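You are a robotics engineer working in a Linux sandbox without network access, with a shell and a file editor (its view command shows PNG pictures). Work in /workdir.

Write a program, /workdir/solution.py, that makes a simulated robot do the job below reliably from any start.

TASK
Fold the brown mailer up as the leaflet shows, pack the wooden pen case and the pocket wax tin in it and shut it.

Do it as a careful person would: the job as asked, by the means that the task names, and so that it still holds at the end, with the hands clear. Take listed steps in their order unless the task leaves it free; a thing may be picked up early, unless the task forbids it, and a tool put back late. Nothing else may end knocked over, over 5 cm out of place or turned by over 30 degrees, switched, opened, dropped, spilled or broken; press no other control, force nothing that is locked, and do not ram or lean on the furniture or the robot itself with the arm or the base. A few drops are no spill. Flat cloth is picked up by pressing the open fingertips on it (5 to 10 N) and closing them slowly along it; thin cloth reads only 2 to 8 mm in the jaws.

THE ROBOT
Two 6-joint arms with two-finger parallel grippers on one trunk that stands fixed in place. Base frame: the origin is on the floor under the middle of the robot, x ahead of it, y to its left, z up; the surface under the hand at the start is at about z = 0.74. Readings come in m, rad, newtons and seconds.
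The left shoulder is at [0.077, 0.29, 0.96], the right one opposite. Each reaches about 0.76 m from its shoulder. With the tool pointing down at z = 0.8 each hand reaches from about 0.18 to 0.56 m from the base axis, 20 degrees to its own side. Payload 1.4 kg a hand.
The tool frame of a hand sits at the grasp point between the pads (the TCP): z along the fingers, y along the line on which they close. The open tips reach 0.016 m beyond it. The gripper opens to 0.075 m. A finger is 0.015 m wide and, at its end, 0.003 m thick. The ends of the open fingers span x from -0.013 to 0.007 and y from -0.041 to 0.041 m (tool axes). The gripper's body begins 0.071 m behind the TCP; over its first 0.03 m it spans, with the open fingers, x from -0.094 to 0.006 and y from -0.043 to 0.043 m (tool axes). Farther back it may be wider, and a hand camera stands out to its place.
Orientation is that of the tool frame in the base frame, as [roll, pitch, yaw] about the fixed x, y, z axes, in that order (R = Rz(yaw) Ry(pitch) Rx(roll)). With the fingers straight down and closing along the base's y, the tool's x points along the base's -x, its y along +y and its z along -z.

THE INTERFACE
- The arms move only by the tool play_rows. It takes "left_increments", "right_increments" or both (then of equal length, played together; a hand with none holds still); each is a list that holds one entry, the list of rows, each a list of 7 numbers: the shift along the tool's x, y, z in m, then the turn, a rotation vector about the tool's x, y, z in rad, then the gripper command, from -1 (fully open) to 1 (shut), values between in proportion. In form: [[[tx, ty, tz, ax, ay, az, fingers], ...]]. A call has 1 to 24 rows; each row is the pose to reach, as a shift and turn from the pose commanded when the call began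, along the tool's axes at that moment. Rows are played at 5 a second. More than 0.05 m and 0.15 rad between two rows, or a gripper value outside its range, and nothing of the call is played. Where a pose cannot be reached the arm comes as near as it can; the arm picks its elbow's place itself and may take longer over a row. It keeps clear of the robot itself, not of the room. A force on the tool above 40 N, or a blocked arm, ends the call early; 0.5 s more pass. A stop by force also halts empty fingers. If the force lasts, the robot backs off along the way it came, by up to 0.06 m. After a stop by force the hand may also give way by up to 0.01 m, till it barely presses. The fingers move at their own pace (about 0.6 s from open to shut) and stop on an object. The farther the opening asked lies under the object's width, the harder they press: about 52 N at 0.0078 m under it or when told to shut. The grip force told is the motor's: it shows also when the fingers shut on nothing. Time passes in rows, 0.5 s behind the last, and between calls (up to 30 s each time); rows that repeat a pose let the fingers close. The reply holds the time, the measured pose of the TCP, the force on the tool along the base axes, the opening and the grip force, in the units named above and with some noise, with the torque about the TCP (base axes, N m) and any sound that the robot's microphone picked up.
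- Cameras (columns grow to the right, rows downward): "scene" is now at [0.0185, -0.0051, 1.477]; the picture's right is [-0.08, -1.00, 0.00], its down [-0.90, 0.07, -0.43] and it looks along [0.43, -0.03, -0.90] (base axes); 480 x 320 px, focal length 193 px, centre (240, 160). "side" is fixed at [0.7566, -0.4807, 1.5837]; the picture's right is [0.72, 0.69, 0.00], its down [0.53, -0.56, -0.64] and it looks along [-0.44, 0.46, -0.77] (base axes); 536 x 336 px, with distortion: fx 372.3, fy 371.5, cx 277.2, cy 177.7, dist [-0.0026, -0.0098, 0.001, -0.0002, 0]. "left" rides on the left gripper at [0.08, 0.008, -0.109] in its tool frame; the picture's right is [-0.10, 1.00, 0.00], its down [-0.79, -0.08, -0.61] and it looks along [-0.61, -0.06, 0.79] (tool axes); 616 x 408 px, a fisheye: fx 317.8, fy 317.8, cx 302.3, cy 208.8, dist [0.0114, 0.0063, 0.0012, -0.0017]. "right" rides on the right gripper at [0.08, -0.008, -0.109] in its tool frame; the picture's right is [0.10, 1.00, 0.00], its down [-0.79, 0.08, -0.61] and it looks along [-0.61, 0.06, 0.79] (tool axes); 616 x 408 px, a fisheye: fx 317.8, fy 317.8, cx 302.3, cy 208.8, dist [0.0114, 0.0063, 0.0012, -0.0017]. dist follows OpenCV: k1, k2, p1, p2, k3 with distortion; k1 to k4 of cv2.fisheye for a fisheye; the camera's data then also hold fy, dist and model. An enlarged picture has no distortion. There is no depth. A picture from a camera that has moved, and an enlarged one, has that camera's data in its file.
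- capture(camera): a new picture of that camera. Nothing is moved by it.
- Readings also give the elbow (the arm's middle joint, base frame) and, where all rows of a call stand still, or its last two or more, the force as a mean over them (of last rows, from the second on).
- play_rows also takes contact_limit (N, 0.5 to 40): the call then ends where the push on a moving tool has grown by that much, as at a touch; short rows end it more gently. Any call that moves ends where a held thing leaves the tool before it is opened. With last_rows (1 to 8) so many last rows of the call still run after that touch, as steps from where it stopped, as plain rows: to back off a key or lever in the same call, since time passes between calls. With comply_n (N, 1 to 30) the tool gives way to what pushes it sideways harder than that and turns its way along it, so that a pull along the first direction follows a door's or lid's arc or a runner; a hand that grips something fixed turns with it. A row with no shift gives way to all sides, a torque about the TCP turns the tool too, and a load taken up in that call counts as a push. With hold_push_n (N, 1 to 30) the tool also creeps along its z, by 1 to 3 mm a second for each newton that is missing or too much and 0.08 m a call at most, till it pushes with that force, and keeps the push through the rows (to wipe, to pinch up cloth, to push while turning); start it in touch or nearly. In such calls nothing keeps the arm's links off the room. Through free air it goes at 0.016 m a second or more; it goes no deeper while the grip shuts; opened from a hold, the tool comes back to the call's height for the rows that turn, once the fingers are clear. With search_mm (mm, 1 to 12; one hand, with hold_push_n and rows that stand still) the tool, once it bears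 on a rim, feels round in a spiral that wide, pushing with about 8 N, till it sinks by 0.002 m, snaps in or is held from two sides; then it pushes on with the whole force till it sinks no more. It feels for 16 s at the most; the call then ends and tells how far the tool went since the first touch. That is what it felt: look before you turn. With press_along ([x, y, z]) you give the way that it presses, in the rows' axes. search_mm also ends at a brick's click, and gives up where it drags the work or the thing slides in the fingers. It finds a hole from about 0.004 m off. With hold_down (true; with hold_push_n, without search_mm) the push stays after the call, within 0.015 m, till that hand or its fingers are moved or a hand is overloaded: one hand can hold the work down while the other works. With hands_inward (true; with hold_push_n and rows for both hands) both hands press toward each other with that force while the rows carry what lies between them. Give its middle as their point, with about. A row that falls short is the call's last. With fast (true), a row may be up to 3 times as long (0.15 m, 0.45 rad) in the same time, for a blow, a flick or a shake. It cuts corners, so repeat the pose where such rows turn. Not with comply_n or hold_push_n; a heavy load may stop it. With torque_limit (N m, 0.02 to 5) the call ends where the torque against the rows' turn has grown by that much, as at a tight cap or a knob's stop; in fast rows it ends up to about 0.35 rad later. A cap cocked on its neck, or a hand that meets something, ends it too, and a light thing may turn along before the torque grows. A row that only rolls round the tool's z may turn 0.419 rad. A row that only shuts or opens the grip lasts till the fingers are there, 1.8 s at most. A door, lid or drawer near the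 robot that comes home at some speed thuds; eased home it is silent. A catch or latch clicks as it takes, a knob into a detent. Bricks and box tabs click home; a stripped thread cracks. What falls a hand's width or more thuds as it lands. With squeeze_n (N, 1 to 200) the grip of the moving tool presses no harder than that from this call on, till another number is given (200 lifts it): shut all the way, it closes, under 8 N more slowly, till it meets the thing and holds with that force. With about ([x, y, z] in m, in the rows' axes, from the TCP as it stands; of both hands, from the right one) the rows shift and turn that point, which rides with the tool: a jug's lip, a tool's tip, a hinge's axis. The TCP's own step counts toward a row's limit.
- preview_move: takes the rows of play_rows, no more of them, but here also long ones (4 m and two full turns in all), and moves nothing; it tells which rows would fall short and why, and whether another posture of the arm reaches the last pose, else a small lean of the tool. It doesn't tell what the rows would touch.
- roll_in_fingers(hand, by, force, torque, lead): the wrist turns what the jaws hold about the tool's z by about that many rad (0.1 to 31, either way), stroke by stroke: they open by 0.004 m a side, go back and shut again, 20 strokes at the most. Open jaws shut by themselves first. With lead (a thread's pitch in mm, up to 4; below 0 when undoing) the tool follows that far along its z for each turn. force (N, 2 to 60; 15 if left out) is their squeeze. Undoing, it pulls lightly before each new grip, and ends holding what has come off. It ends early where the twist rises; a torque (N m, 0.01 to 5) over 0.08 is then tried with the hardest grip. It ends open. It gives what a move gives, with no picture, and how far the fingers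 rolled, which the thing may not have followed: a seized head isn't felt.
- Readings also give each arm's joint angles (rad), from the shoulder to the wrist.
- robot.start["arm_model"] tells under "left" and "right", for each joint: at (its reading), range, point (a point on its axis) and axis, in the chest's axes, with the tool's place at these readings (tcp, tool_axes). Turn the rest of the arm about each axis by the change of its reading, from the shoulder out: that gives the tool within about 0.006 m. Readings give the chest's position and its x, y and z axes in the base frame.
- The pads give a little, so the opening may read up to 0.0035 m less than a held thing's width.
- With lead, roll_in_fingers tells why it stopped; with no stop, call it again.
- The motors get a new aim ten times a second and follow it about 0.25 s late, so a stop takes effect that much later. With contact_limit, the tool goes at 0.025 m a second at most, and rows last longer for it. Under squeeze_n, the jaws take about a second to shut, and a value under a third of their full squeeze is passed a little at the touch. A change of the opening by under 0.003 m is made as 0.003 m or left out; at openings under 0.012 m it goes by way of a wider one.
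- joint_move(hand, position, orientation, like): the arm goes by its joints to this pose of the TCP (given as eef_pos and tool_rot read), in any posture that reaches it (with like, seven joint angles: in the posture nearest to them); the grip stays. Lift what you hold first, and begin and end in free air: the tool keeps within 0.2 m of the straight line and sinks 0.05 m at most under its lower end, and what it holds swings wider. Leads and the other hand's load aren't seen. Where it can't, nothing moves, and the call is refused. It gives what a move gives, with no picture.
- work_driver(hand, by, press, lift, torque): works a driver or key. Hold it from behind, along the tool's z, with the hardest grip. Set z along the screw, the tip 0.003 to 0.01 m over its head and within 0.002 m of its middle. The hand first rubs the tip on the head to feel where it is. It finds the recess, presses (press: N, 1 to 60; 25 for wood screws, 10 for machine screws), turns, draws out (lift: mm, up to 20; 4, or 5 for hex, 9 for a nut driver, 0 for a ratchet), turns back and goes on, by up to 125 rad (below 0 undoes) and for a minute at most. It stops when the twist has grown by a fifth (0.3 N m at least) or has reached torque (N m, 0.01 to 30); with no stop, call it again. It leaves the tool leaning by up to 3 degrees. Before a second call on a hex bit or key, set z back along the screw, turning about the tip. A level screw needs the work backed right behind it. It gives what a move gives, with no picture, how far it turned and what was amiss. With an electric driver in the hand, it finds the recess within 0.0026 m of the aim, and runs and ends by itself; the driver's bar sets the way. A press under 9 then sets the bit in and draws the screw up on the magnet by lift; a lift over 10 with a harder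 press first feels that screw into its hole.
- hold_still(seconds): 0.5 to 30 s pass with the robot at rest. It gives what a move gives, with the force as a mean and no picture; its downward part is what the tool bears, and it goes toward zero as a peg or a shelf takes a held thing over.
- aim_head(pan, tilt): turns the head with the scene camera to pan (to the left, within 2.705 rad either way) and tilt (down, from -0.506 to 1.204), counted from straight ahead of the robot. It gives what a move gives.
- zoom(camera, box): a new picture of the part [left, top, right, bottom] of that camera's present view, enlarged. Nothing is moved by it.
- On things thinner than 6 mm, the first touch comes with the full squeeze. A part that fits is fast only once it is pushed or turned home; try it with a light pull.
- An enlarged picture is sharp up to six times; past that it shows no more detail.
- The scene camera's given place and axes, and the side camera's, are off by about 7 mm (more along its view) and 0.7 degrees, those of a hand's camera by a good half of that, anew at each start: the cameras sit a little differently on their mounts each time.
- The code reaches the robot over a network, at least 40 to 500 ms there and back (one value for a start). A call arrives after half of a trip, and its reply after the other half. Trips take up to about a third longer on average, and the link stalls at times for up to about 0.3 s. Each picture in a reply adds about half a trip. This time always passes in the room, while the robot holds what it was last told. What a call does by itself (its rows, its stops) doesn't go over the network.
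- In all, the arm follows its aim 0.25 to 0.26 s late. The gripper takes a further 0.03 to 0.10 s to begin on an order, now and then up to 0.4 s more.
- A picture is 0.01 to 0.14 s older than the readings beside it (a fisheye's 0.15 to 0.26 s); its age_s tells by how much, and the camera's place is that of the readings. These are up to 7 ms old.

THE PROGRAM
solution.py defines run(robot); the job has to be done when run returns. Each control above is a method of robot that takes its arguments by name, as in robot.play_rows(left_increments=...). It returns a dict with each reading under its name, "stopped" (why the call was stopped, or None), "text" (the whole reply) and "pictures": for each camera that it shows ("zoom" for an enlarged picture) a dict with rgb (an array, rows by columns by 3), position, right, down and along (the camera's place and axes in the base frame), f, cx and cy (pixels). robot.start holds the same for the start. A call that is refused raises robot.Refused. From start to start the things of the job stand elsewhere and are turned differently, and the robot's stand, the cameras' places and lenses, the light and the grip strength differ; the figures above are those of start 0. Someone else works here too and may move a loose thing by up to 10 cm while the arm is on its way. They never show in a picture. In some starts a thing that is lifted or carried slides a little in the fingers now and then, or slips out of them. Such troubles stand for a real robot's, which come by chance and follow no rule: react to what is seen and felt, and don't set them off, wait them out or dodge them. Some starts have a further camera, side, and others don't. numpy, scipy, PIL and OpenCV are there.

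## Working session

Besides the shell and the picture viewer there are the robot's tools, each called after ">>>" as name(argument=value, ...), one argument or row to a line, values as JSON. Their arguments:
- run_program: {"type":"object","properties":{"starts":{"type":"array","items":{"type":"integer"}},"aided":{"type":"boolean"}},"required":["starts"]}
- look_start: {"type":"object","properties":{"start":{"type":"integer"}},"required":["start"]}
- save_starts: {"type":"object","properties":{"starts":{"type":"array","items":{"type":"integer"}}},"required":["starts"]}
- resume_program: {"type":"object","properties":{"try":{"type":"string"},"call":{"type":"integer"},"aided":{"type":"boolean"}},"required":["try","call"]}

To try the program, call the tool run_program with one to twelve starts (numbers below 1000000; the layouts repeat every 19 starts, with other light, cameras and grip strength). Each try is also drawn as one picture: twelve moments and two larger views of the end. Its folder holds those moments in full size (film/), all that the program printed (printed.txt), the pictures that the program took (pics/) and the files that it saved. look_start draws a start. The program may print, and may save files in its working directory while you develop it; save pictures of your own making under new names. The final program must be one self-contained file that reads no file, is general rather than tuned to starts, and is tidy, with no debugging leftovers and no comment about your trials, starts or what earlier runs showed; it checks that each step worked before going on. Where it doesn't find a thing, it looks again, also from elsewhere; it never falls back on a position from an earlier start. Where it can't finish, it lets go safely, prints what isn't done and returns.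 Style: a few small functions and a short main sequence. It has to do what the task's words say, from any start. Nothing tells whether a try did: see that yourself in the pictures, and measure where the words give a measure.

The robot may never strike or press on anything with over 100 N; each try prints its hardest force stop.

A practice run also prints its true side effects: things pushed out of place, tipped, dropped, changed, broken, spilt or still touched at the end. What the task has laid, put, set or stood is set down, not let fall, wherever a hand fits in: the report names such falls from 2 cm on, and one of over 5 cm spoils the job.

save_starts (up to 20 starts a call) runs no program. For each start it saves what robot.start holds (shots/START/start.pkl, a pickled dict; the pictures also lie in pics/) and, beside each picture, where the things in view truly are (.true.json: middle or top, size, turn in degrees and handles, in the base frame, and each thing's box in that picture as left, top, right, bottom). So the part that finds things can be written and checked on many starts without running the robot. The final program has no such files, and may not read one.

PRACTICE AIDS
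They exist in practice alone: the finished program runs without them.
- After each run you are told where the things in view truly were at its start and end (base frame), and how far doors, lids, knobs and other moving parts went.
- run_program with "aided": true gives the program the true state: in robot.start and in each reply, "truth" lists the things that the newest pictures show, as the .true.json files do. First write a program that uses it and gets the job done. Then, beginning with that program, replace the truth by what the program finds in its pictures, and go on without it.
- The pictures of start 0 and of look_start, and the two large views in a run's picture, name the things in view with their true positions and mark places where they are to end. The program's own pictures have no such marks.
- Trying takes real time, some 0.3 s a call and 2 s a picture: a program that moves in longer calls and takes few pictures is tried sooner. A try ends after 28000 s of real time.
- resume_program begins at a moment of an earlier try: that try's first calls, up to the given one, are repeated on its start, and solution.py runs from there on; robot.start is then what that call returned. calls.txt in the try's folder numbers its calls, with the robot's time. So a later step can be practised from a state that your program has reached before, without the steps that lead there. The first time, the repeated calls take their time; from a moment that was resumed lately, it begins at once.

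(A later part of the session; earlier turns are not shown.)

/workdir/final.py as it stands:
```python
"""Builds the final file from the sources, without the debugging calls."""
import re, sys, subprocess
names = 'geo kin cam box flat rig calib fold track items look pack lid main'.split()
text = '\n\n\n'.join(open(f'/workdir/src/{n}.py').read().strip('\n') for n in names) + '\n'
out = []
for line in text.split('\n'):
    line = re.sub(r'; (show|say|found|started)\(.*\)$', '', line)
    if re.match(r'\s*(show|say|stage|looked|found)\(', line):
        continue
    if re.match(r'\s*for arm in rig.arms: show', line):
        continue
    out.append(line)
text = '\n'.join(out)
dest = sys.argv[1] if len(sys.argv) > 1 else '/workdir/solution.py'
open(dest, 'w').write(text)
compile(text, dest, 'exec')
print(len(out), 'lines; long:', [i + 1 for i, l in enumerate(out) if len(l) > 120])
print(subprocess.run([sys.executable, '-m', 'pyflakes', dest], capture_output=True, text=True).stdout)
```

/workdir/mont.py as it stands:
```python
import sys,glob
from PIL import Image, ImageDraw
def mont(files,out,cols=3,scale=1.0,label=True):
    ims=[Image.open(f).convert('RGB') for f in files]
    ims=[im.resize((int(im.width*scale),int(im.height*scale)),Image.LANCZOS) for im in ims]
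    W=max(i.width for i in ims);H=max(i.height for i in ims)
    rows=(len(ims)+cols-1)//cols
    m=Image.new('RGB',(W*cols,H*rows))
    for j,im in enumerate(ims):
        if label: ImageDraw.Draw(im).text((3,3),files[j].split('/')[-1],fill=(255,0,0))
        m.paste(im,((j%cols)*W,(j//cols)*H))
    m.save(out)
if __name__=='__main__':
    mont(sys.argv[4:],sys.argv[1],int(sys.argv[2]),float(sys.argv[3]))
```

View /workdir/runs/098_start58/film.png

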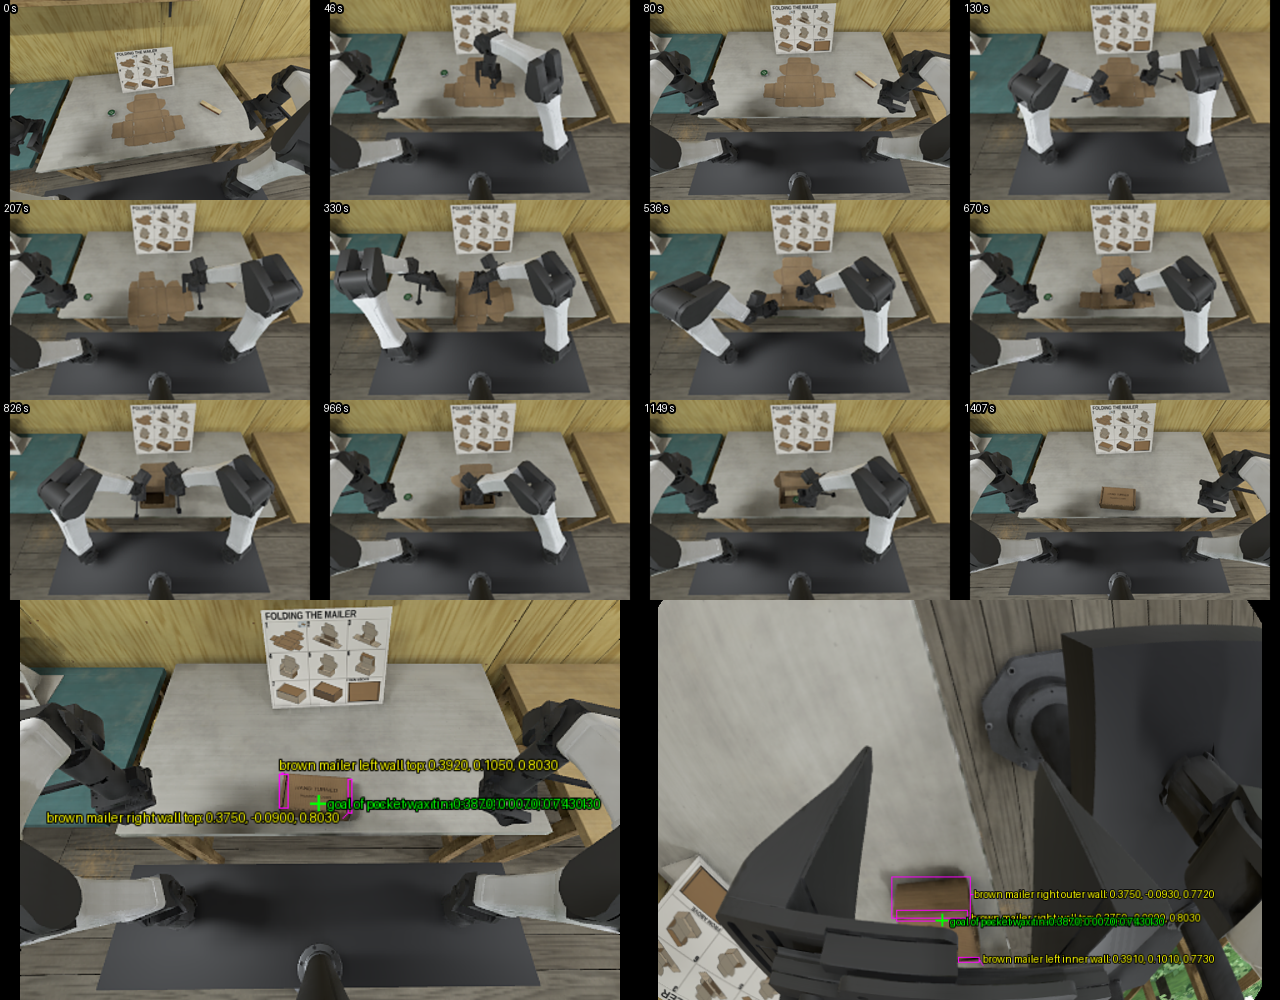

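```bash
cd /workdir && python3 final.py && cp solution.py old/final_v1.py
```

```text
1755 lines; long: []
```

>>> run_program(
  starts=[59,60,61,62,63,64,65,66,73,76],
  aided=false,
)

```text
start 59: the program ran to its end; ended at 1438 s after 718 calls; force stops 1, the hardest at 40 N; side effects: none; picture: runs/102_start59/film.png
truly, at the start (base frame, m): brown mailer middle [0.32, -0.012, 0.741], turned -112.0 degrees; wooden pen case middle [0.464, -0.359, 0.749], turned -121.0 degrees; brown mailer inside top [0.323, -0.013, 0.743], turned -112.0 degrees; pocket wax tin middle [0.36, 0.274, 0.749], turned -146.0 degrees; brown mailer left front ear middle [0.286, 0.135, 0.741], turned to -0.0 degrees (shut 90.0, open 0.0); brown mailer left outer wall middle [0.37, 0.11, 0.741], turned to -0.0 degrees (shut 90.0, open 0.0); brown mailer left wall top middle [0.382, 0.141, 0.741], turned to 0.0 degrees (shut 90.0, open 0.0); brown mailer left inner wall middle [0.395, 0.172, 0.741], turned to 0.0 degrees (shut 90.0, open 0.0); brown mailer front wall middle [0.239, 0.021, 0.741], turned to 0.0 degrees (shut 90.0, open 0.0); brown mailer left back ear middle [0.446, 0.069, 0.741], turned to 0.0 degrees (shut 90.0, open 0.0); brown mailer right outer wall middle [0.27, -0.134, 0.741], turned to -0.0 degrees (shut 90.0, open 0.0); brown mailer right back ear middle [0.353, -0.158, 0.741], turned to 0.0 degrees (shut 90.0, open 0.0); brown mailer right wall top middle [0.257, -0.165, 0.741], turned to 0.0 degrees (shut 90.0, open 0.0); brown mailer right inner wall middle [0.245, -0.196, 0.741], turned to 0.0 degrees (shut 90.0, open 0.0); brown mailer back wall middle [0.401, -0.045, 0.741], turned to -0.0 degrees (shut 90.0, open 0.0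); brown mailer right front ear middle [0.193, -0.093, 0.741], turned to -0.0 degrees (shut 90.0, open 0.0)
truly, at the end (base frame, m): brown mailer middle [0.403, -0.011, 0.741], turned -99.0 degrees; wooden pen case middle [0.44, -0.01, 0.752], turned -98.0 degrees; brown mailer inside top [0.407, -0.012, 0.743], turned -99.0 degrees; pocket wax tin middle [0.389, -0.01, 0.752], turned -95.0 degrees; brown mailer right wall top middle [0.388, -0.108, 0.803], turned to 90.0 degrees (shut 90.0, open 0.0); brown mailer right front ear middle [0.356, -0.103, 0.771], turned to 89.5 degrees (shut 90.0, open 0.0); brown mailer right outer wall middle [0.387, -0.111, 0.772], turned to 89.5 degrees (shut 90.0, open 0.0); brown mailer right inner wall middle [0.389, -0.104, 0.773], turned to 89.3 degrees (shut 90.0, open 0.0); brown mailer left wall top middle [0.418, 0.085, 0.802], turned to 92.4 degrees (shut 90.0, open 0.0); brown mailer left front ear middle [0.386, 0.09, 0.771], turned to 89.5 degrees (shut 90.0, open 0.0); brown mailer right lid wing middle [0.39, -0.098, 0.778], turned to 95.9 degrees (shut 90.0, open 0.0); brown mailer right back ear middle [0.419, -0.113, 0.77], turned to 89.5 degrees (shut 90.0, open 0.0); brown mailer left outer wall middle [0.418, 0.088, 0.772], turned to 89.6 degrees (shut 90.0, open 0.0); brown mailer left inner wall middle [0.417, 0.081, 0.772], turned to 87.0 degrees (shut 90.0, open 0.0); brown mailer left lid wing middle [0.417, 0.075, 0.778], turned to 96.0 degrees (shut 90.0, open 0.0); brown mailer left back ear middle [0.449, 0.08, 0.77], turned to 89.5 degrees (shut 90.0, open 0.0)
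truly, parts that move: brown mailer left front ear turns from 90 (shut) to 0 (open) degrees: -0 at the start, -23.5 to 147.6 on the way, 89.5 at the end; brown mailer left outer wall turns from 90 (shut) to 0 (open) degrees: -0 at the start, -0 to 90.6 on the way, 89.6 at the end; brown mailer left wall top turns from 90 (shut) to 0 (open) degrees: 0 at the start, 0 to 94.8 on the way, 92.4 at the end; brown mailer left inner wall turns from 90 (shut) to 0 (open) degrees: 0 at the start, 0 to 110.4 on the way, 87 at the end; brown mailer front wall turns from 90 (shut) to 0 (open) degrees: 0 at the start, 0 to 145.1 on the way, 89.3 at the end; brown mailer left back ear turns from 90 (shut) to 0 (open) degrees: 0 at the start, -27.5 to 151.5 on the way, 89.5 at the end; brown mailer right outer wall turns from 90 (shut) to 0 (open) degrees: -0 at the start, -0 to 90.4 on the way, 89.5 at the end; brown mailer right back ear turns from 90 (shut) to 0 (open) degrees: 0 at the start, -27.5 to 151.1 on the way, 89.5 at the end
Broke off moving: stopped in row 2 (left hand): the force on the tool passed its limit a
Broke off packing the tin: the tin is not in the jaws

start 60: the program ran to its end; ended at 1524 s after 688 calls; force stops 0; side effects: none; picture: runs/102_start60/film.png
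truly, at the start (base frame, m): brown mailer middle [0.28, 0.019, 0.741], turned -116.0 degrees; wooden pen case middle [0.442, -0.284, 0.749], turned 14.0 degrees; brown mailer inside top [0.284, 0.017, 0.743], turned -116.0 degrees; pocket wax tin middle [0.26, 0.336, 0.749], turned -70.0 degrees; brown mailer right outer wall middle [0.223, -0.099, 0.741], turned to -0.0 degrees (shut 90.0, open 0.0); brown mailer right back ear middle [0.304, -0.129, 0.741], turned to 0.0 degrees (shut 90.0, open 0.0); brown mailer right wall top middle [0.208, -0.13, 0.741], turned to 0.0 degrees (shut 90.0, open 0.0); brown mailer right inner wall middle [0.193, -0.16, 0.741], turned to 0.0 degrees (shut 90.0, open 0.0); brown mailer back wall middle [0.359, -0.019, 0.741], turned to -0.0 degrees (shut 90.0, open 0.0); brown mailer right front ear middle [0.148, -0.054, 0.741], turned to -0.0 degrees (shut 90.0, open 0.0); brown mailer left front ear middle [0.255, 0.167, 0.741], turned to -0.0 degrees (shut 90.0, open 0.0); brown mailer left outer wall middle [0.337, 0.137, 0.741], turned to -0.0 degrees (shut 90.0, open 0.0); brown mailer right lid wing middle [0.389, -0.158, 0.741], turned to 0.0 degrees (shut 90.0, open 0.0); brown mailer left wall top middle [0.352, 0.168, 0.741], turned to 0.0 degrees (shut 90.0, open 0.0); brown mailer front wall middle [0.201, 0.057, 0.741], turned to 0.0 degrees (shut 90.0, open 0.0); brown mailer left inner wall middle [0.366, 0.198, 0.741], turned to 0.0 degrees (shut 90.0, open 0.0)
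truly, at the end (base frame, m): brown mailer middle [0.391, 0.012, 0.741], turned -92.0 degrees; wooden pen case middle [0.424, 0.01, 0.752], turned 89.0 degrees; brown mailer inside top [0.395, 0.012, 0.743], turned -92.0 degrees; pocket wax tin middle [0.377, 0.014, 0.752], turned 123.0 degrees; brown mailer left wall top middle [0.394, 0.11, 0.802], turned to 92.2 degrees (shut 90.0, open 0.0); brown mailer left front ear middle [0.362, 0.111, 0.771], turned to 89.5 degrees (shut 90.0, open 0.0); brown mailer right wall top middle [0.389, -0.085, 0.802], turned to 92.3 degrees (shut 90.0, open 0.0); brown mailer left outer wall middle [0.394, 0.113, 0.772], turned to 89.6 degrees (shut 90.0, open 0.0); brown mailer right outer wall middle [0.389, -0.089, 0.772], turned to 89.6 degrees (shut 90.0, open 0.0); brown mailer left inner wall middle [0.394, 0.106, 0.772], turned to 87.2 degrees (shut 90.0, open 0.0); brown mailer left lid wing middle [0.394, 0.099, 0.778], turned to 96.8 degrees (shut 90.0, open 0.0); brown mailer right inner wall middle [0.389, -0.082, 0.772], turned to 87.1 degrees (shut 90.0, open 0.0); brown mailer right lid wing middle [0.39, -0.074, 0.778], turned to 97.5 degrees (shut 90.0, open 0.0); brown mailer left back ear middle [0.425, 0.109, 0.77], turned to 89.5 degrees (shut 90.0, open 0.0); brown mailer right back ear middle [0.42, -0.086, 0.77], turned to 89.5 degrees (shut 90.0, open 0.0)
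truly, parts that move: brown mailer right outer wall turns from 90 (shut) to 0 (open) degrees: -0 at the start, -0 to 90.4 on the way, 89.6 at the end; brown mailer right back ear turns from 90 (shut) to 0 (open) degrees: 0 at the start, -20.5 to 151.6 on the way, 89.5 at the end; brown mailer right wall top turns from 90 (shut) to 0 (open) degrees: 0 at the start, 0 to 99.7 on the way, 92.3 at the end; brown mailer right inner wall turns from 90 (shut) to 0 (open) degrees: 0 at the start, 0 to 110.4 on the way, 87.1 at the end; brown mailer back wall turns from 90 (shut) to 0 (open) degrees: -0 at the start, -0.2 to 143.9 on the way, 90.9 at the end; brown mailer right front ear turns from 90 (shut) to 0 (open) degrees: -0 at the start, -27.9 to 144.5 on the way, 89.5 at the end; brown mailer left front ear turns from 90 (shut) to 0 (open) degrees: -0 at the start, -27.9 to 149.8 on the way, 89.5 at the end; brown mailer left outer wall turns from 90 (shut) to 0 (open) degrees: -0 at the start, -0 to 90.4 on the way, 89.6 at the end

start 61: the program ran to its end; ended at 1485 s after 810 calls; force stops 1, the hardest at 40 N; side effects: none; picture: runs/102_start61/film.png
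truly, at the start (base frame, m): brown mailer middle [0.319, -0.026, 0.741], turned -118.0 degrees; wooden pen case middle [0.489, -0.323, 0.749], turned 89.0 degrees; brown mailer inside top [0.323, -0.028, 0.743], turned -118.0 degrees; pocket wax tin middle [0.215, 0.151, 0.749], turned 122.0 degrees; brown mailer front wall middle [0.242, 0.016, 0.741], turned to 0.0 degrees (shut 90.0, open 0.0); brown mailer left front ear middle [0.3, 0.123, 0.741], turned to -0.0 degrees (shut 90.0, open 0.0); brown mailer left outer wall middle [0.381, 0.09, 0.741], turned to -0.0 degrees (shut 90.0, open 0.0); brown mailer left wall top middle [0.397, 0.12, 0.741], turned to 0.0 degrees (shut 90.0, open 0.0); brown mailer right front ear middle [0.185, -0.093, 0.741], turned to -0.0 degrees (shut 90.0, open 0.0); brown mailer back wall middle [0.397, -0.067, 0.741], turned to -0.0 degrees (shut 90.0, open 0.0); brown mailer left inner wall middle [0.413, 0.149, 0.741], turned to 0.0 degrees (shut 90.0, open 0.0); brown mailer left back ear middle [0.453, 0.042, 0.741], turned to 0.0 degrees (shut 90.0, open 0.0); brown mailer right outer wall middle [0.257, -0.142, 0.741], turned to -0.0 degrees (shut 90.0, open 0.0); brown mailer right wall top middle [0.241, -0.172, 0.741], turned to 0.0 degrees (shut 90.0, open 0.0); brown mailer right back ear middle [0.338, -0.175, 0.741], turned to 0.0 degrees (shut 90.0, open 0.0); brown mailer right inner wall middle [0.225, -0.201, 0.741], turned to 0.0 degrees (shut 90.0, open 0.0)
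truly, at the end (base frame, m): brown mailer middle [0.39, 0.016, 0.741], turned -92.0 degrees; wooden pen case middle [0.423, 0.016, 0.752], turned -90.0 degrees; brown mailer inside top [0.394, 0.016, 0.743], turned -92.0 degrees; pocket wax tin middle [0.376, 0.015, 0.752], turned -96.0 degrees; brown mailer left wall top middle [0.394, 0.114, 0.802], turned to 92.0 degrees (shut 90.0, open 0.0); brown mailer right wall top middle [0.386, -0.081, 0.802], turned to 92.4 degrees (shut 90.0, open 0.0); brown mailer left front ear middle [0.362, 0.115, 0.771], turned to 89.5 degrees (shut 90.0, open 0.0); brown mailer right outer wall middle [0.386, -0.085, 0.772], turned to 89.6 degrees (shut 90.0, open 0.0); brown mailer left outer wall middle [0.395, 0.117, 0.772], turned to 89.6 degrees (shut 90.0, open 0.0); brown mailer left inner wall middle [0.394, 0.11, 0.772], turned to 87.4 degrees (shut 90.0, open 0.0); brown mailer right inner wall middle [0.386, -0.078, 0.772], turned to 86.9 degrees (shut 90.0, open 0.0); brown mailer right lid wing middle [0.388, -0.071, 0.778], turned to 95.7 degrees (shut 90.0, open 0.0); brown mailer left lid wing middle [0.395, 0.101, 0.778], turned to 100.6 degrees (shut 90.0, open 0.0); brown mailer right back ear middle [0.418, -0.083, 0.77], turned to 89.5 degrees (shut 90.0, open 0.0); brown mailer left back ear middle [0.426, 0.112, 0.77], turned to 89.5 degrees (shut 90.0, open 0.0)
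truly, parts that move: brown mailer front wall turns from 90 (shut) to 0 (open) degrees: 0 at the start, 0 to 147.6 on the way, 89.4 at the end; brown mailer left front ear turns from 90 (shut) to 0 (open) degrees: -0 at the start, -29.8 to 150 on the way, 89.5 at the end; brown mailer left outer wall turns from 90 (shut) to 0 (open) degrees: -0 at the start, -0 to 90.4 on the way, 89.6 at the end; brown mailer left wall top turns from 90 (shut) to 0 (open) degrees: 0 at the start, 0 to 97.8 on the way, 92 at the end; brown mailer right front ear turns from 90 (shut) to 0 (open) degrees: -0 at the start, -29.8 to 152.3 on the way, 89.5 at the end; brown mailer back wall turns from 90 (shut) to 0 (open) degrees: -0 at the start, -0 to 145.9 on the way, 90.9 at the end; brown mailer left inner wall turns from 90 (shut) to 0 (open) degrees: 0 at the start, 0 to 110.3 on the way, 87.4 at the end; brown mailer left back ear turns from 90 (shut) to 0 (open) degrees: 0 at the start, -26.3 to 150 on the way, 89.5 at the end
Broke off lifting the front: stopped in row 1 (left hand): the force on the tool passed its limit a

start 62: the program ran to its end; ended at 1470 s after 708 calls; force stops 0; side effects: none; picture: runs/102_start62/film.png
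truly, at the start (base frame, m): brown mailer middle [0.304, 0.071, 0.741], turned -81.0 degrees; wooden pen case middle [0.396, -0.252, 0.749], turned 43.0 degrees; brown mailer inside top [0.308, 0.071, 0.743], turned -81.0 degrees; pocket wax tin middle [0.427, 0.306, 0.749], turned -113.0 degrees; brown mailer right wall top middle [0.33, -0.092, 0.741], turned to 0.0 degrees (shut 90.0, open 0.0); brown mailer right inner wall middle [0.335, -0.125, 0.741], turned to 0.0 degrees (shut 90.0, open 0.0); brown mailer right outer wall middle [0.325, -0.059, 0.741], turned to -0.0 degrees (shut 90.0, open 0.0); brown mailer right front ear middle [0.238, -0.064, 0.741], turned to -0.0 degrees (shut 90.0, open 0.0); brown mailer right back ear middle [0.409, -0.037, 0.741], turned to 0.0 degrees (shut 90.0, open 0.0); brown mailer left wall top middle [0.278, 0.234, 0.741], turned to 0.0 degrees (shut 90.0, open 0.0); brown mailer left outer wall middle [0.283, 0.201, 0.741], turned to -0.0 degrees (shut 90.0, open 0.0); brown mailer left back ear middle [0.37, 0.206, 0.741], turned to 0.0 degrees (shut 90.0, open 0.0); brown mailer left inner wall middle [0.272, 0.267, 0.741], turned to 0.0 degrees (shut 90.0, open 0.0); brown mailer front wall middle [0.217, 0.057, 0.741], turned to 0.0 degrees (shut 90.0, open 0.0); brown mailer right lid wing middle [0.495, -0.012, 0.741], turned to 0.0 degrees (shut 90.0, open 0.0); brown mailer left front ear middle [0.199, 0.178, 0.741], turned to -0.0 degrees (shut 90.0, open 0.0)
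truly, at the end (base frame, m): brown mailer middle [0.397, 0.001, 0.741], turned -92.0 degrees; wooden pen case middle [0.434, 0.006, 0.752], turned 88.0 degrees; brown mailer inside top [0.401, 0.001, 0.743], turned -92.0 degrees; pocket wax tin middle [0.382, 0.001, 0.752], turned -175.0 degrees; brown mailer right wall top middle [0.393, -0.097, 0.802], turned to 92.6 degrees (shut 90.0, open 0.0); brown mailer right front ear middle [0.361, -0.095, 0.771], turned to 89.5 degrees (shut 90.0, open 0.0); brown mailer right outer wall middle [0.393, -0.1, 0.772], turned to 89.6 degrees (shut 90.0, open 0.0); brown mailer left wall top middle [0.4, 0.099, 0.803], turned to 87.5 degrees (shut 90.0, open 0.0); brown mailer left front ear middle [0.368, 0.1, 0.771], turned to 89.5 degrees (shut 90.0, open 0.0); brown mailer right inner wall middle [0.393, -0.093, 0.772], turned to 86.7 degrees (shut 90.0, open 0.0); brown mailer right lid wing middle [0.394, -0.086, 0.778], turned to 95.9 degrees (shut 90.0, open 0.0); brown mailer left outer wall middle [0.4, 0.102, 0.772], turned to 89.6 degrees (shut 90.0, open 0.0); brown mailer right back ear middle [0.425, -0.098, 0.77], turned to 89.5 degrees (shut 90.0, open 0.0); brown mailer left inner wall middle [0.4, 0.095, 0.773], turned to 91.9 degrees (shut 90.0, open 0.0); brown mailer left lid wing middle [0.401, 0.088, 0.778], turned to 95.9 degrees (shut 90.0, open 0.0); brown mailer left back ear middle [0.432, 0.098, 0.77], turned to 89.5 degrees (shut 90.0, open 0.0)
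truly, parts that move: brown mailer right wall top turns from 90 (shut) to 0 (open) degrees: 0 at the start, 0 to 99.1 on the way, 92.6 at the end; brown mailer right inner wall turns from 90 (shut) to 0 (open) degrees: 0 at the start, 0 to 107.1 on the way, 86.7 at the end; brown mailer right outer wall turns from 90 (shut) to 0 (open) degrees: -0 at the start, -0 to 90.4 on the way, 89.6 at the end; brown mailer right front ear turns from 90 (shut) to 0 (open) degrees: -0 at the start, -22.2 to 152.3 on the way, 89.5 at the end; brown mailer right back ear turns from 90 (shut) to 0 (open) degrees: 0 at the start, -25.2 to 152.6 on the way, 89.5 at the end; brown mailer left wall top turns from 90 (shut) to 0 (open) degrees: 0 at the start, -0.2 to 95.9 on the way, 87.5 at the end; brown mailer left outer wall turns from 90 (shut) to 0 (open) degrees: -0 at the start, -0 to 90.6 on the way, 89.6 at the end; brown mailer left back ear turns from 90 (shut) to 0 (open) degrees: 0 at the start, -25.2 to 150.3 on the way, 89.5 at the end

start 63: the program ran to its end; ended at 1291 s after 626 calls; force stops 0; side effects: none; picture: runs/102_start63/film.png
truly, at the start (base frame, m): brown mailer middle [0.279, 0.038, 0.741], turned -79.0 degrees; wooden pen case middle [0.428, -0.214, 0.749], turned 75.0 degrees; brown mailer inside top [0.283, 0.039, 0.743], turned -79.0 degrees; pocket wax tin middle [0.4, 0.462, 0.749], turned -120.0 degrees; brown mailer right outer wall middle [0.305, -0.09, 0.741], turned to -0.0 degrees (shut 90.0, open 0.0); brown mailer right front ear middle [0.218, -0.099, 0.741], turned to -0.0 degrees (shut 90.0, open 0.0); brown mailer right wall top middle [0.312, -0.124, 0.741], turned to 0.0 degrees (shut 90.0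, open 0.0); brown mailer front wall middle [0.193, 0.021, 0.741], turned to 0.0 degrees (shut 90.0, open 0.0); brown mailer right inner wall middle [0.318, -0.156, 0.741], turned to 0.0 degrees (shut 90.0, open 0.0); brown mailer right back ear middle [0.388, -0.065, 0.741], turned to 0.0 degrees (shut 90.0, open 0.0); brown mailer back wall middle [0.365, 0.056, 0.741], turned to -0.0 degrees (shut 90.0, open 0.0); brown mailer left inner wall middle [0.239, 0.233, 0.741], turned to 0.0 degrees (shut 90.0, open 0.0); brown mailer left wall top middle [0.246, 0.201, 0.741], turned to 0.0 degrees (shut 90.0, open 0.0); brown mailer left back ear middle [0.339, 0.176, 0.741], turned to 0.0 degrees (shut 90.0, open 0.0); brown mailer left outer wall middle [0.253, 0.167, 0.741], turned to -0.0 degrees (shut 90.0, open 0.0); brown mailer right lid wing middle [0.473, -0.037, 0.741], turned to 0.0 degrees (shut 90.0, open 0.0)
truly, at the end (base frame, m): brown mailer middle [0.399, -0.002, 0.741], turned -96.0 degrees; wooden pen case middle [0.435, 0.0, 0.752], turned 84.0 degrees; brown mailer inside top [0.403, -0.003, 0.743], turned -96.0 degrees; pocket wax tin middle [0.387, 0.001, 0.752], turned 176.0 degrees; brown mailer right wall top middle [0.389, -0.099, 0.803], turned to 90.1 degrees (shut 90.0, open 0.0); brown mailer right front ear middle [0.356, -0.096, 0.771], turned to 89.5 degrees (shut 90.0, open 0.0); brown mailer right outer wall middle [0.388, -0.103, 0.772], turned to 89.5 degrees (shut 90.0, open 0.0); brown mailer left wall top middle [0.409, 0.095, 0.802], turned to 91.0 degrees (shut 90.0, open 0.0); brown mailer right inner wall middle [0.389, -0.096, 0.773], turned to 89.3 degrees (shut 90.0, open 0.0); brown mailer left front ear middle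 [0.377, 0.098, 0.771], turned to 89.5 degrees (shut 90.0, open 0.0); brown mailer right lid wing middle [0.39, -0.089, 0.778], turned to 95.7 degrees (shut 90.0, open 0.0); brown mailer right back ear middle [0.42, -0.103, 0.77], turned to 89.5 degrees (shut 90.0, open 0.0); brown mailer left outer wall middle [0.41, 0.098, 0.772], turned to 89.6 degrees (shut 90.0, open 0.0); brown mailer left inner wall middle [0.409, 0.091, 0.772], turned to 88.4 degrees (shut 90.0, open 0.0); brown mailer left lid wing middle [0.409, 0.084, 0.778], turned to 95.8 degrees (shut 90.0, open 0.0); brown mailer left back ear middle [0.44, 0.091, 0.77], turned to 89.5 degrees (shut 90.0, open 0.0)
truly, parts that move: brown mailer right outer wall turns from 90 (shut) to 0 (open) degrees: -0 at the start, -0 to 90.4 on the way, 89.5 at the end; brown mailer right front ear turns from 90 (shut) to 0 (open) degrees: -0 at the start, -22.5 to 151.1 on the way, 89.5 at the end; brown mailer right wall top turns from 90 (shut) to 0 (open) degrees: 0 at the start, 0 to 98.9 on the way, 90.1 at the end; brown mailer front wall turns from 90 (shut) to 0 (open) degrees: 0 at the start, 0 to 144.4 on the way, 89.3 at the end; brown mailer right inner wall turns from 90 (shut) to 0 (open) degrees: 0 at the start, 0 to 111 on the way, 89.3 at the end; brown mailer right back ear turns from 90 (shut) to 0 (open) degrees: 0 at the start, -29 to 155.9 on the way, 89.5 at the end; brown mailer back wall turns from 90 (shut) to 0 (open) degrees: -0 at the start, -0 to 147.4 on the way, 91.1 at the end; brown mailer left inner wall turns from 90 (shut) to 0 (open) degrees: 0 at the start, 0 to 109.9 on the way, 88.4 at the end

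start 64: the program ran to its end; ended at 1348 s after 715 calls; force stops 0; side effects: none; picture: runs/102_start64/film.png
truly, at the start (base frame, m): brown mailer middle [0.389, 0.054, 0.741], turned -110.0 degrees; wooden pen case middle [0.513, -0.333, 0.749], turned 112.0 degrees; brown mailer inside top [0.393, 0.053, 0.743], turned -110.0 degrees; pocket wax tin middle [0.412, 0.376, 0.749], turned 33.0 degrees; brown mailer front wall middle [0.307, 0.083, 0.741], turned to 0.0 degrees (shut 90.0, open 0.0); brown mailer left front ear middle [0.349, 0.199, 0.741], turned to -0.0 degrees (shut 90.0, open 0.0); brown mailer left outer wall middle [0.433, 0.178, 0.741], turned to -0.0 degrees (shut 90.0, open 0.0); brown mailer left wall top middle [0.444, 0.21, 0.741], turned to 0.0 degrees (shut 90.0, open 0.0); brown mailer right front ear middle [0.267, -0.033, 0.741], turned to -0.0 degrees (shut 90.0, open 0.0); brown mailer left inner wall middle [0.456, 0.241, 0.741], turned to 0.0 degrees (shut 90.0, open 0.0); brown mailer back wall middle [0.472, 0.025, 0.741], turned to -0.0 degrees (shut 90.0, open 0.0); brown mailer right outer wall middle [0.345, -0.07, 0.741], turned to -0.0 degrees (shut 90.0, open 0.0); brown mailer left back ear middle [0.512, 0.141, 0.741], turned to 0.0 degrees (shut 90.0, open 0.0); brown mailer right wall top middle [0.334, -0.102, 0.741], turned to 0.0 degrees (shut 90.0, open 0.0); brown mailer right back ear middle [0.43, -0.091, 0.741], turned to 0.0 degrees (shut 90.0, open 0.0); brown mailer right inner wall middle [0.323, -0.133, 0.741], turned to 0.0 degrees (shut 90.0, open 0.0)
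truly, at the end (base frame, m): brown mailer middle [0.391, 0.007, 0.741], turned -91.0 degrees; wooden pen case middle [0.429, 0.009, 0.752], turned -91.0 degrees; brown mailer inside top [0.395, 0.007, 0.743], turned -91.0 degrees; pocket wax tin middle [0.374, 0.006, 0.752], turned -118.0 degrees; brown mailer left wall top middle [0.393, 0.105, 0.802], turned to 91.8 degrees (shut 90.0, open 0.0); brown mailer right wall top middle [0.389, -0.091, 0.802], turned to 92.5 degrees (shut 90.0, open 0.0); brown mailer left front ear middle [0.361, 0.105, 0.771], turned to 89.5 degrees (shut 90.0, open 0.0); brown mailer right front ear middle [0.357, -0.09, 0.771], turned to 89.5 degrees (shut 90.0, open 0.0); brown mailer left outer wall middle [0.393, 0.108, 0.772], turned to 89.6 degrees (shut 90.0, open 0.0); brown mailer right outer wall middle [0.389, -0.094, 0.772], turned to 89.6 degrees (shut 90.0, open 0.0); brown mailer left inner wall middle [0.393, 0.101, 0.772], turned to 87.5 degrees (shut 90.0, open 0.0); brown mailer right inner wall middle [0.389, -0.087, 0.772], turned to 86.8 degrees (shut 90.0, open 0.0); brown mailer left lid wing middle [0.392, 0.091, 0.781], turned to 103.8 degrees (shut 90.0, open 0.0); brown mailer right lid wing middle [0.389, -0.08, 0.78], turned to 95.8 degrees (shut 90.0, open 0.0); brown mailer left back ear middle [0.424, 0.104, 0.77], turned to 89.5 degrees (shut 90.0, open 0.0); brown mailer right back ear middle [0.42, -0.091, 0.77], turned to 89.5 degrees (shut 90.0, open 0.0)
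truly, parts that move: brown mailer front wall turns from 90 (shut) to 0 (open) degrees: 0 at the start, 0 to 147.4 on the way, 89.2 at the end; brown mailer left front ear turns from 90 (shut) to 0 (open) degrees: -0 at the start, -28.2 to 149.1 on the way, 89.5 at the end; brown mailer left outer wall turns from 90 (shut) to 0 (open) degrees: -0 at the start, -0 to 90.4 on the way, 89.6 at the end; brown mailer left wall top turns from 90 (shut) to 0 (open) degrees: 0 at the start, 0 to 93.9 on the way, 91.8 at the end; brown mailer right front ear turns from 90 (shut) to 0 (open) degrees: -0 at the start, -28.2 to 152.3 on the way, 89.5 at the end; brown mailer left inner wall turns from 90 (shut) to 0 (open) degrees: 0 at the start, 0 to 110.8 on the way, 87.5 at the end; brown mailer back wall turns from 90 (shut) to 0 (open) degrees: -0 at the start, -0 to 143.8 on the way, 91.2 at the end; brown mailer right outer wall turns from 90 (shut) to 0 (open) degrees: -0 at the start, -0 to 90.4 on the way, 89.6 at the end

start 65: the program ran to its end; ended at 1466 s after 781 calls; force stops 0; side effects: none; picture: runs/102_start65/film.png
truly, at the start (base frame, m): brown mailer middle [0.314, -0.037, 0.741], turned -119.0 degrees; wooden pen case middle [0.581, -0.398, 0.749], turned -3.0 degrees; brown mailer inside top [0.318, -0.039, 0.743], turned -119.0 degrees; pocket wax tin middle [0.303, 0.249, 0.749], turned -26.0 degrees; brown mailer front wall middle [0.238, 0.006, 0.741], turned to 0.0 degrees (shut 90.0, open 0.0); brown mailer left front ear middle [0.299, 0.113, 0.741], turned to -0.0 degrees (shut 90.0, open 0.0); brown mailer left outer wall middle [0.379, 0.078, 0.741], turned to -0.0 degrees (shut 90.0, open 0.0); brown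 mailer left wall top middle [0.395, 0.107, 0.741], turned to 0.0 degrees (shut 90.0, open 0.0); brown mailer left inner wall middle [0.411, 0.136, 0.741], turned to 0.0 degrees (shut 90.0, open 0.0); brown mailer left back ear middle [0.45, 0.028, 0.741], turned to 0.0 degrees (shut 90.0, open 0.0); brown mailer back wall middle [0.391, -0.08, 0.741], turned to -0.0 degrees (shut 90.0, open 0.0); brown mailer right front ear middle [0.179, -0.102, 0.741], turned to -0.0 degrees (shut 90.0, open 0.0); brown mailer right outer wall middle [0.25, -0.152, 0.741], turned to -0.0 degrees (shut 90.0, open 0.0); brown mailer right wall top middle [0.233, -0.181, 0.741], turned to 0.0 degrees (shut 90.0, open 0.0); brown mailer right back ear middle [0.33, -0.186, 0.741], turned to 0.0 degrees (shut 90.0, open 0.0); brown mailer left lid wing middle [0.522, -0.025, 0.741], turned to 0.0 degrees (shut 90.0, open 0.0)
truly, at the end (base frame, m): brown mailer middle [0.401, 0.011, 0.741], turned -91.0 degrees; wooden pen case middle [0.433, 0.011, 0.752], turned 90.0 degrees; brown mailer inside top [0.405, 0.011, 0.743], turned -91.0 degrees; pocket wax tin middle [0.384, 0.011, 0.752], turned -14.0 degrees; brown mailer right wall top middle [0.4, -0.087, 0.802], turned to 92.3 degrees (shut 90.0, open 0.0); brown mailer left wall top middle [0.403, 0.108, 0.802], turned to 92.4 degrees (shut 90.0, open 0.0); brown mailer left front ear middle [0.371, 0.109, 0.771], turned to 89.5 degrees (shut 90.0, open 0.0); brown mailer right outer wall middle [0.399, -0.09, 0.772], turned to 89.6 degrees (shut 90.0, open 0.0); brown mailer left outer wall middle [0.403, 0.112, 0.772], turned to 89.6 degrees (shut 90.0, open 0.0); brown mailer right inner wall middle [0.4, -0.083, 0.772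], turned to 87.0 degrees (shut 90.0, open 0.0); brown mailer left inner wall middle [0.403, 0.105, 0.772], turned to 86.9 degrees (shut 90.0, open 0.0); brown mailer right lid wing middle [0.4, -0.077, 0.778], turned to 95.4 degrees (shut 90.0, open 0.0); brown mailer left lid wing middle [0.403, 0.098, 0.778], turned to 96.1 degrees (shut 90.0, open 0.0); brown mailer left back ear middle [0.434, 0.108, 0.77], turned to 89.5 degrees (shut 90.0, open 0.0)
truly, parts that move: brown mailer front wall turns from 90 (shut) to 0 (open) degrees: 0 at the start, 0 to 146.7 on the way, 89.4 at the end; brown mailer left front ear turns from 90 (shut) to 0 (open) degrees: -0 at the start, -27.6 to 148.6 on the way, 89.5 at the end; brown mailer left outer wall turns from 90 (shut) to 0 (open) degrees: -0 at the start, -0 to 90.4 on the way, 89.6 at the end; brown mailer left wall top turns from 90 (shut) to 0 (open) degrees: 0 at the start, 0 to 97.9 on the way, 92.4 at the end; brown mailer left inner wall turns from 90 (shut) to 0 (open) degrees: 0 at the start, 0 to 110.1 on the way, 86.9 at the end; brown mailer left back ear turns from 90 (shut) to 0 (open) degrees: 0 at the start, -27.9 to 153 on the way, 89.5 at the end; brown mailer back wall turns from 90 (shut) to 0 (open) degrees: -0 at the start, -0 to 146.6 on the way, 91 at the end; brown mailer right front ear turns from 90 (shut) to 0 (open) degrees: -0 at the start, -27.6 to 151.6 on the way, 89.5 at the end

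start 66: the program ran to its end; ended at 1283 s after 695 calls; force stops 1, the hardest at 40 N; side effects: none; picture: runs/102_start66/film.png
truly, at the start (base frame, m): brown mailer middle [0.466, 0.034, 0.741], turned -60.0 degrees; wooden pen case middle [0.515, -0.293, 0.749], turned 63.0 degrees; brown mailer inside top [0.47, 0.036, 0.743], turned -60.0 degrees; pocket wax tin middle [0.484, 0.287, 0.749], turned -41.0 degrees; brown mailer right front ear middle [0.452, -0.116, 0.741], turned to -0.0 degrees (shut 90.0, open 0.0); brown mailer front wall middle [0.39, -0.01, 0.741], turned to 0.0 degrees (shut 90.0, open 0.0); brown mailer left front ear middle [0.33, 0.097, 0.741], turned to -0.0 degrees (shut 90.0, open 0.0); brown mailer right outer wall middle [0.532, -0.08, 0.741], turned to -0.0 degrees (shut 90.0, open 0.0); brown mailer right wall top middle [0.549, -0.11, 0.741], turned to 0.0 degrees (shut 90.0, open 0.0); brown mailer right inner wall middle [0.565, -0.139, 0.741], turned to 0.0 degrees (shut 90.0, open 0.0); brown mailer left outer wall middle [0.401, 0.148, 0.741], turned to -0.0 degrees (shut 90.0, open 0.0); brown mailer right back ear middle [0.603, -0.03, 0.741], turned to 0.0 degrees (shut 90.0, open 0.0); brown mailer back wall middle [0.543, 0.078, 0.741], turned to -0.0 degrees (shut 90.0, open 0.0); brown mailer left wall top middle [0.384, 0.177, 0.741], turned to 0.0 degrees (shut 90.0, open 0.0); brown mailer left inner wall middle [0.367, 0.206, 0.741], turned to 0.0 degrees (shut 90.0, open 0.0); brown mailer left back ear middle [0.48, 0.183, 0.741], turned to 0.0 degrees (shut 90.0, open 0.0)
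truly, at the end (base frame, m): brown mailer middle [0.401, 0.006, 0.741], turned -92.0 degrees; wooden pen case middle [0.438, 0.011, 0.752], turned 89.0 degrees; brown mailer inside top [0.405, 0.006, 0.743], turned -92.0 degrees; pocket wax tin middle [0.388, 0.007, 0.752], turned -130.0 degrees; brown mailer left wall top middle [0.404, 0.104, 0.802], turned to 92.6 degrees (shut 90.0, open 0.0); brown mailer right wall top middle [0.398, -0.091, 0.802], turned to 92.6 degrees (shut 90.0, open 0.0); brown mailer left front ear middle [0.371, 0.105, 0.771], turned to 89.5 degrees (shut 90.0, open 0.0); brown mailer right front ear middle [0.366, -0.09, 0.771], turned to 89.5 degrees (shut 90.0, open 0.0); brown mailer left outer wall middle [0.404, 0.107, 0.772], turned to 89.6 degrees (shut 90.0, open 0.0); brown mailer right outer wall middle [0.398, -0.095, 0.772], turned to 89.6 degrees (shut 90.0, open 0.0); brown mailer left inner wall middle [0.404, 0.1, 0.772], turned to 86.8 degrees (shut 90.0, open 0.0); brown mailer right inner wall middle [0.399, -0.088, 0.772], turned to 86.7 degrees (shut 90.0, open 0.0); brown mailer left lid wing middle [0.404, 0.094, 0.778], turned to 95.4 degrees (shut 90.0, open 0.0); brown mailer right lid wing middle [0.399, -0.081, 0.778], turned to 95.3 degrees (shut 90.0, open 0.0); brown mailer left back ear middle [0.435, 0.103, 0.77], turned to 89.5 degrees (shut 90.0, open 0.0); brown mailer right back ear middle [0.43, -0.092, 0.77], turned to 89.5 degrees (shut 90.0, open 0.0)
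truly, parts that move: brown mailer right front ear turns from 90 (shut) to 0 (open) degrees: -0 at the start, -27.3 to 149.2 on the way, 89.5 at the end; brown mailer front wall turns from 90 (shut) to 0 (open) degrees: 0 at the start, 0 to 146.7 on the way, 89.2 at the end; brown mailer left front ear turns from 90 (shut) to 0 (open) degrees: -0 at the start, -27.3 to 149.4 on the way, 89.5 at the end; brown mailer right outer wall turns from 90 (shut) to 0 (open) degrees: -0 at the start, -0 to 90.4 on the way, 89.6 at the end; brown mailer right wall top turns from 90 (shut) to 0 (open) degrees: 0 at the start, 0 to 99 on the way, 92.6 at the end; brown mailer right inner wall turns from 90 (shut) to 0 (open) degrees: 0 at the start, 0 to 108.1 on the way, 86.7 at the end; brown mailer left outer wall turns from 90 (shut) to 0 (open) degrees: -0 at the start, -0 to 90.4 on the way, 89.6 at the end; brown mailer right back ear turns from 90 (shut) to 0 (open) degrees: 0 at the start, -27.9 to 152.7 on the way, 89.5 at the end
Broke off lifting the front: stopped in row 12 (right hand): the force on the tool passed its limit

start 73: the program ran to its end; ended at 1585 s after 696 calls; force stops 1, the hardest at 41 N; side effects: none; picture: runs/102_start73/film.png
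truly, at the start (base frame, m): brown mailer middle [0.491, -0.049, 0.741], turned 88.0 degrees; wooden pen case middle [0.369, -0.378, 0.749], turned 63.0 degrees; brown mailer inside top [0.487, -0.049, 0.743], turned 88.0 degrees; pocket wax tin middle [0.549, 0.339, 0.749], turned 68.0 degrees; brown mailer left lid wing middle [0.312, -0.155, 0.741], turned to 0.0 degrees (shut 90.0, open 0.0); brown mailer left back ear middle [0.4, -0.169, 0.741], turned to 0.0 degrees (shut 90.0, open 0.0); brown mailer left outer wall middle [0.486, -0.18, 0.741], turned to -0.0 degrees (shut 90.0, open 0.0); brown mailer left wall top middle [0.485, -0.214, 0.741], turned to 0.0 degrees (shut 90.0, open 0.0); brown mailer lid middle [0.316, -0.043, 0.741], turned to -0.0 degrees (shut 90.0, open 0.0); brown mailer back wall middle [0.402, -0.046, 0.741], turned to -0.0 degrees (shut 90.0, open 0.0); brown mailer left inner wall middle [0.484, -0.248, 0.741], turned to 0.0 degrees (shut 90.0, open 0.0); brown mailer tuck flap middle [0.234, -0.04, 0.741], turned to -0.0 degrees (shut 90.0, open 0.0); brown mailer left front ear middle [0.573, -0.175, 0.741], turned to -0.0 degrees (shut 90.0, open 0.0); brown mailer right lid wing middle [0.319, 0.069, 0.741], turned to 0.0 degrees (shut 90.0, open 0.0); brown mailer front wall middle [0.578, -0.052, 0.741], turned to 0.0 degrees (shut 90.0, open 0.0); brown mailer right back ear middle [0.408, 0.077, 0.741], turned to 0.0 degrees (shut 90.0, open 0.0)
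truly, at the end (base frame, m): brown mailer middle [0.396, -0.009, 0.741], turned -100.0 degrees; wooden pen case middle [0.433, -0.013, 0.752], turned 81.0 degrees; brown mailer inside top [0.4, -0.009, 0.743], turned -100.0 degrees; pocket wax tin middle [0.381, -0.006, 0.752], turned -45.0 degrees; brown mailer right wall top middle [0.38, -0.105, 0.802], turned to 92.4 degrees (shut 90.0, open 0.0); brown mailer right front ear middle [0.348, -0.1, 0.771], turned to 89.5 degrees (shut 90.0, open 0.0); brown mailer left front ear middle [0.38, 0.093, 0.771], turned to 89.5 degrees (shut 90.0, open 0.0); brown mailer left wall top middle [0.412, 0.088, 0.802], turned to 90.7 degrees (shut 90.0, open 0.0); brown mailer right outer wall middle [0.379, -0.108, 0.772], turned to 89.6 degrees (shut 90.0, open 0.0); brown mailer right inner wall middle [0.38, -0.101, 0.772], turned to 86.9 degrees (shut 90.0, open 0.0); brown mailer right lid wing middle [0.382, -0.094, 0.778], turned to 97.2 degrees (shut 90.0, open 0.0); brown mailer left outer wall middle [0.413, 0.091, 0.772], turned to 89.5 degrees (shut 90.0, open 0.0); brown mailer right back ear middle [0.411, -0.11, 0.77], turned to 89.5 degrees (shut 90.0, open 0.0); brown mailer left inner wall middle [0.412, 0.084, 0.772], turned to 88.6 degrees (shut 90.0, open 0.0); brown mailer left lid wing middle [0.411, 0.076, 0.778], turned to 97.5 degrees (shut 90.0, open 0.0); brown mailer left back ear middle [0.443, 0.082, 0.77], turned to 89.5 degrees (shut 90.0, open 0.0)
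truly, parts that move: brown mailer left lid wing turns from 90 (shut) to 0 (open) degrees: 0 at the start, 0 to 172 on the way, 97.5 at the end; brown mailer left back ear turns from 90 (shut) to 0 (open) degrees: 0 at the start, -25.2 to 150.1 on the way, 89.5 at the end; brown mailer left outer wall turns from 90 (shut) to 0 (open) degrees: -0 at the start, -0.1 to 90.4 on the way, 89.5 at the end; brown mailer left wall top turns from 90 (shut) to 0 (open) degrees: 0 at the start, -0.5 to 97.1 on the way, 90.7 at the end; brown mailer lid turns from 90 (shut) to 0 (open) degrees: -0 at the start, -44 to 91.3 on the way, 91.3 at the end; brown mailer back wall turns from 90 (shut) to 0 (open) degrees: -0 at the start, -0.4 to 145.3 on the way, 91 at the end; brown mailer left inner wall turns from 90 (shut) to 0 (open) degrees: 0 at the start, -0.4 to 109.2 on the way, 88.6 at the end; brown mailer tuck flap turns from 90 (shut) to 0 (open) degrees: -0 at the start, -14.3 to 120.8 on the way, 88.2 at the end
Broke off lifting the front: stopped in row 1 (right hand): the force on the tool passed its limit

start 76: the program ran to its end; ended at 1406 s after 710 calls; force stops 0; side effects: none; picture: runs/102_start76/film.png
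truly, at the start (base frame, m): brown mailer middle [0.368, -0.059, 0.741], turned 118.0 degrees; wooden pen case middle [0.342, -0.305, 0.749], turned 48.0 degrees; brown mailer inside top [0.365, -0.061, 0.743], turned 118.0 degrees; pocket wax tin middle [0.373, 0.333, 0.749], turned -54.0 degrees; brown mailer right inner wall middle [0.274, 0.116, 0.741], turned to 0.0 degrees (shut 90.0, open 0.0); brown mailer right wall top middle [0.289, 0.087, 0.741], turned to 0.0 degrees (shut 90.0, open 0.0); brown mailer right outer wall middle [0.306, 0.057, 0.741], turned to -0.0 degrees (shut 90.0, open 0.0); brown mailer right front ear middle [0.386, 0.091, 0.741], turned to -0.0 degrees (shut 90.0, open 0.0); brown mailer right back ear middle [0.233, 0.008, 0.741], turned to 0.0 degrees (shut 90.0, open 0.0); brown mailer front wall middle [0.445, -0.017, 0.741], turned to 0.0 degrees (shut 90.0, open 0.0); brown mailer right lid wing middle [0.161, -0.044, 0.741], turned to 0.0 degrees (shut 90.0, open 0.0); brown mailer back wall middle [0.291, -0.101, 0.741], turned to -0.0 degrees (shut 90.0, open 0.0); brown mailer left lid wing middle [0.268, -0.241, 0.741], turned to 0.0 degrees (shut 90.0, open 0.0); brown mailer lid middle [0.215, -0.142, 0.741], turned to -0.0 degrees (shut 90.0, open 0.0); brown mailer left back ear middle [0.351, -0.208, 0.741], turned to 0.0 degrees (shut 90.0, open 0.0); brown mailer left front ear middle [0.503, -0.125, 0.741], turned to -0.0 degrees (shut 90.0, open 0.0)
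truly, at the end (base frame, m): brown mailer middle [0.409, 0.0, 0.741], turned -100.0 degrees; wooden pen case middle [0.445, -0.004, 0.752], turned 81.0 degrees; brown mailer inside top [0.413, -0.001, 0.743], turned -100.0 degrees; pocket wax tin middle [0.394, 0.001, 0.752], turned 131.0 degrees; brown mailer right wall top middle [0.392, -0.097, 0.802], turned to 92.3 degrees (shut 90.0, open 0.0); brown mailer left front ear middle [0.395, 0.101, 0.771], turned to 89.5 degrees (shut 90.0, open 0.0); brown mailer right front ear middle [0.36, -0.091, 0.771], turned to 89.5 degrees (shut 90.0, open 0.0); brown mailer right outer wall middle [0.392, -0.1, 0.772], turned to 89.6 degrees (shut 90.0, open 0.0); brown mailer left wall top middle [0.427, 0.096, 0.802], turned to 92.5 degrees (shut 90.0, open 0.0); brown mailer right inner wall middle [0.393, -0.093, 0.772], turned to 87.0 degrees (shut 90.0, open 0.0); brown mailer right lid wing middle [0.395, -0.086, 0.778], turned to 95.7 degrees (shut 90.0, open 0.0); brown mailer right back ear middle [0.423, -0.102, 0.77], turned to 89.5 degrees (shut 90.0, open 0.0); brown mailer left outer wall middle [0.427, 0.099, 0.772], turned to 89.6 degrees (shut 90.0, open 0.0); brown mailer left inner wall middle [0.426, 0.092, 0.772], turned to 86.8 degrees (shut 90.0, open 0.0); brown mailer left lid wing middle [0.425, 0.085, 0.778], turned to 96.2 degrees (shut 90.0, open 0.0); brown mailer left back ear middle [0.458, 0.09, 0.77], turned to 89.5 degrees (shut 90.0, open 0.0)
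truly, parts that move: brown mailer right inner wall turns from 90 (shut) to 0 (open) degrees: 0 at the start, -0.4 to 110.2 on the way, 87 at the end; brown mailer right wall top turns from 90 (shut) to 0 (open) degrees: 0 at the start, -0.6 to 99.5 on the way, 92.3 at the end; brown mailer right outer wall turns from 90 (shut) to 0 (open) degrees: -0 at the start, -0 to 90.4 on the way, 89.6 at the end; brown mailer right front ear turns from 90 (shut) to 0 (open) degrees: -0 at the start, -30.1 to 152.6 on the way, 89.5 at the end; brown mailer right back ear turns from 90 (shut) to 0 (open) degrees: 0 at the start, -26.7 to 156.3 on the way, 89.5 at the end; brown mailer front wall turns from 90 (shut) to 0 (open) degrees: 0 at the start, 0 to 147.5 on the way, 89.2 at the end; brown mailer right lid wing turns from 90 (shut) to 0 (open) degrees: 0 at the start, 0 to 172 on the way, 95.7 at the end; brown mailer back wall turns from 90 (shut) to 0 (open) degrees: -0 at the start, -0 to 146 on the way, 91.1 at the end
```

```bash
cd /workdir && cmp solution.py old/final_v1.py && cmp solution.py runs/102_start64/solution.py; for d in runs/102_*; do echo "$d: $(cat $d/printed.txt | tr '\n' '|' | cut -c1-220)"; done; python3 mont.py my/a.png 4 0.66 $(for d in runs/102_*; do ls $d/pics/*zoom.png | sort -V | tail -1; done)
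```

```text
runs/102_start59: Broke off moving: stopped in row 2 (left hand): the force on the tool passed its limit a|Broke off packing the tin: the tin is not in the jaws|
runs/102_start60: 
runs/102_start61: Broke off lifting the front: stopped in row 1 (left hand): the force on the tool passed its limit a|
runs/102_start62: 
runs/102_start63: 
runs/102_start64: 
runs/102_start65: 
runs/102_start66: Broke off lifting the front: stopped in row 12 (right hand): the force on the tool passed its limit|
runs/102_start73: Broke off lifting the front: stopped in row 1 (right hand): the force on the tool passed its limit |
runs/102_start76: 
```

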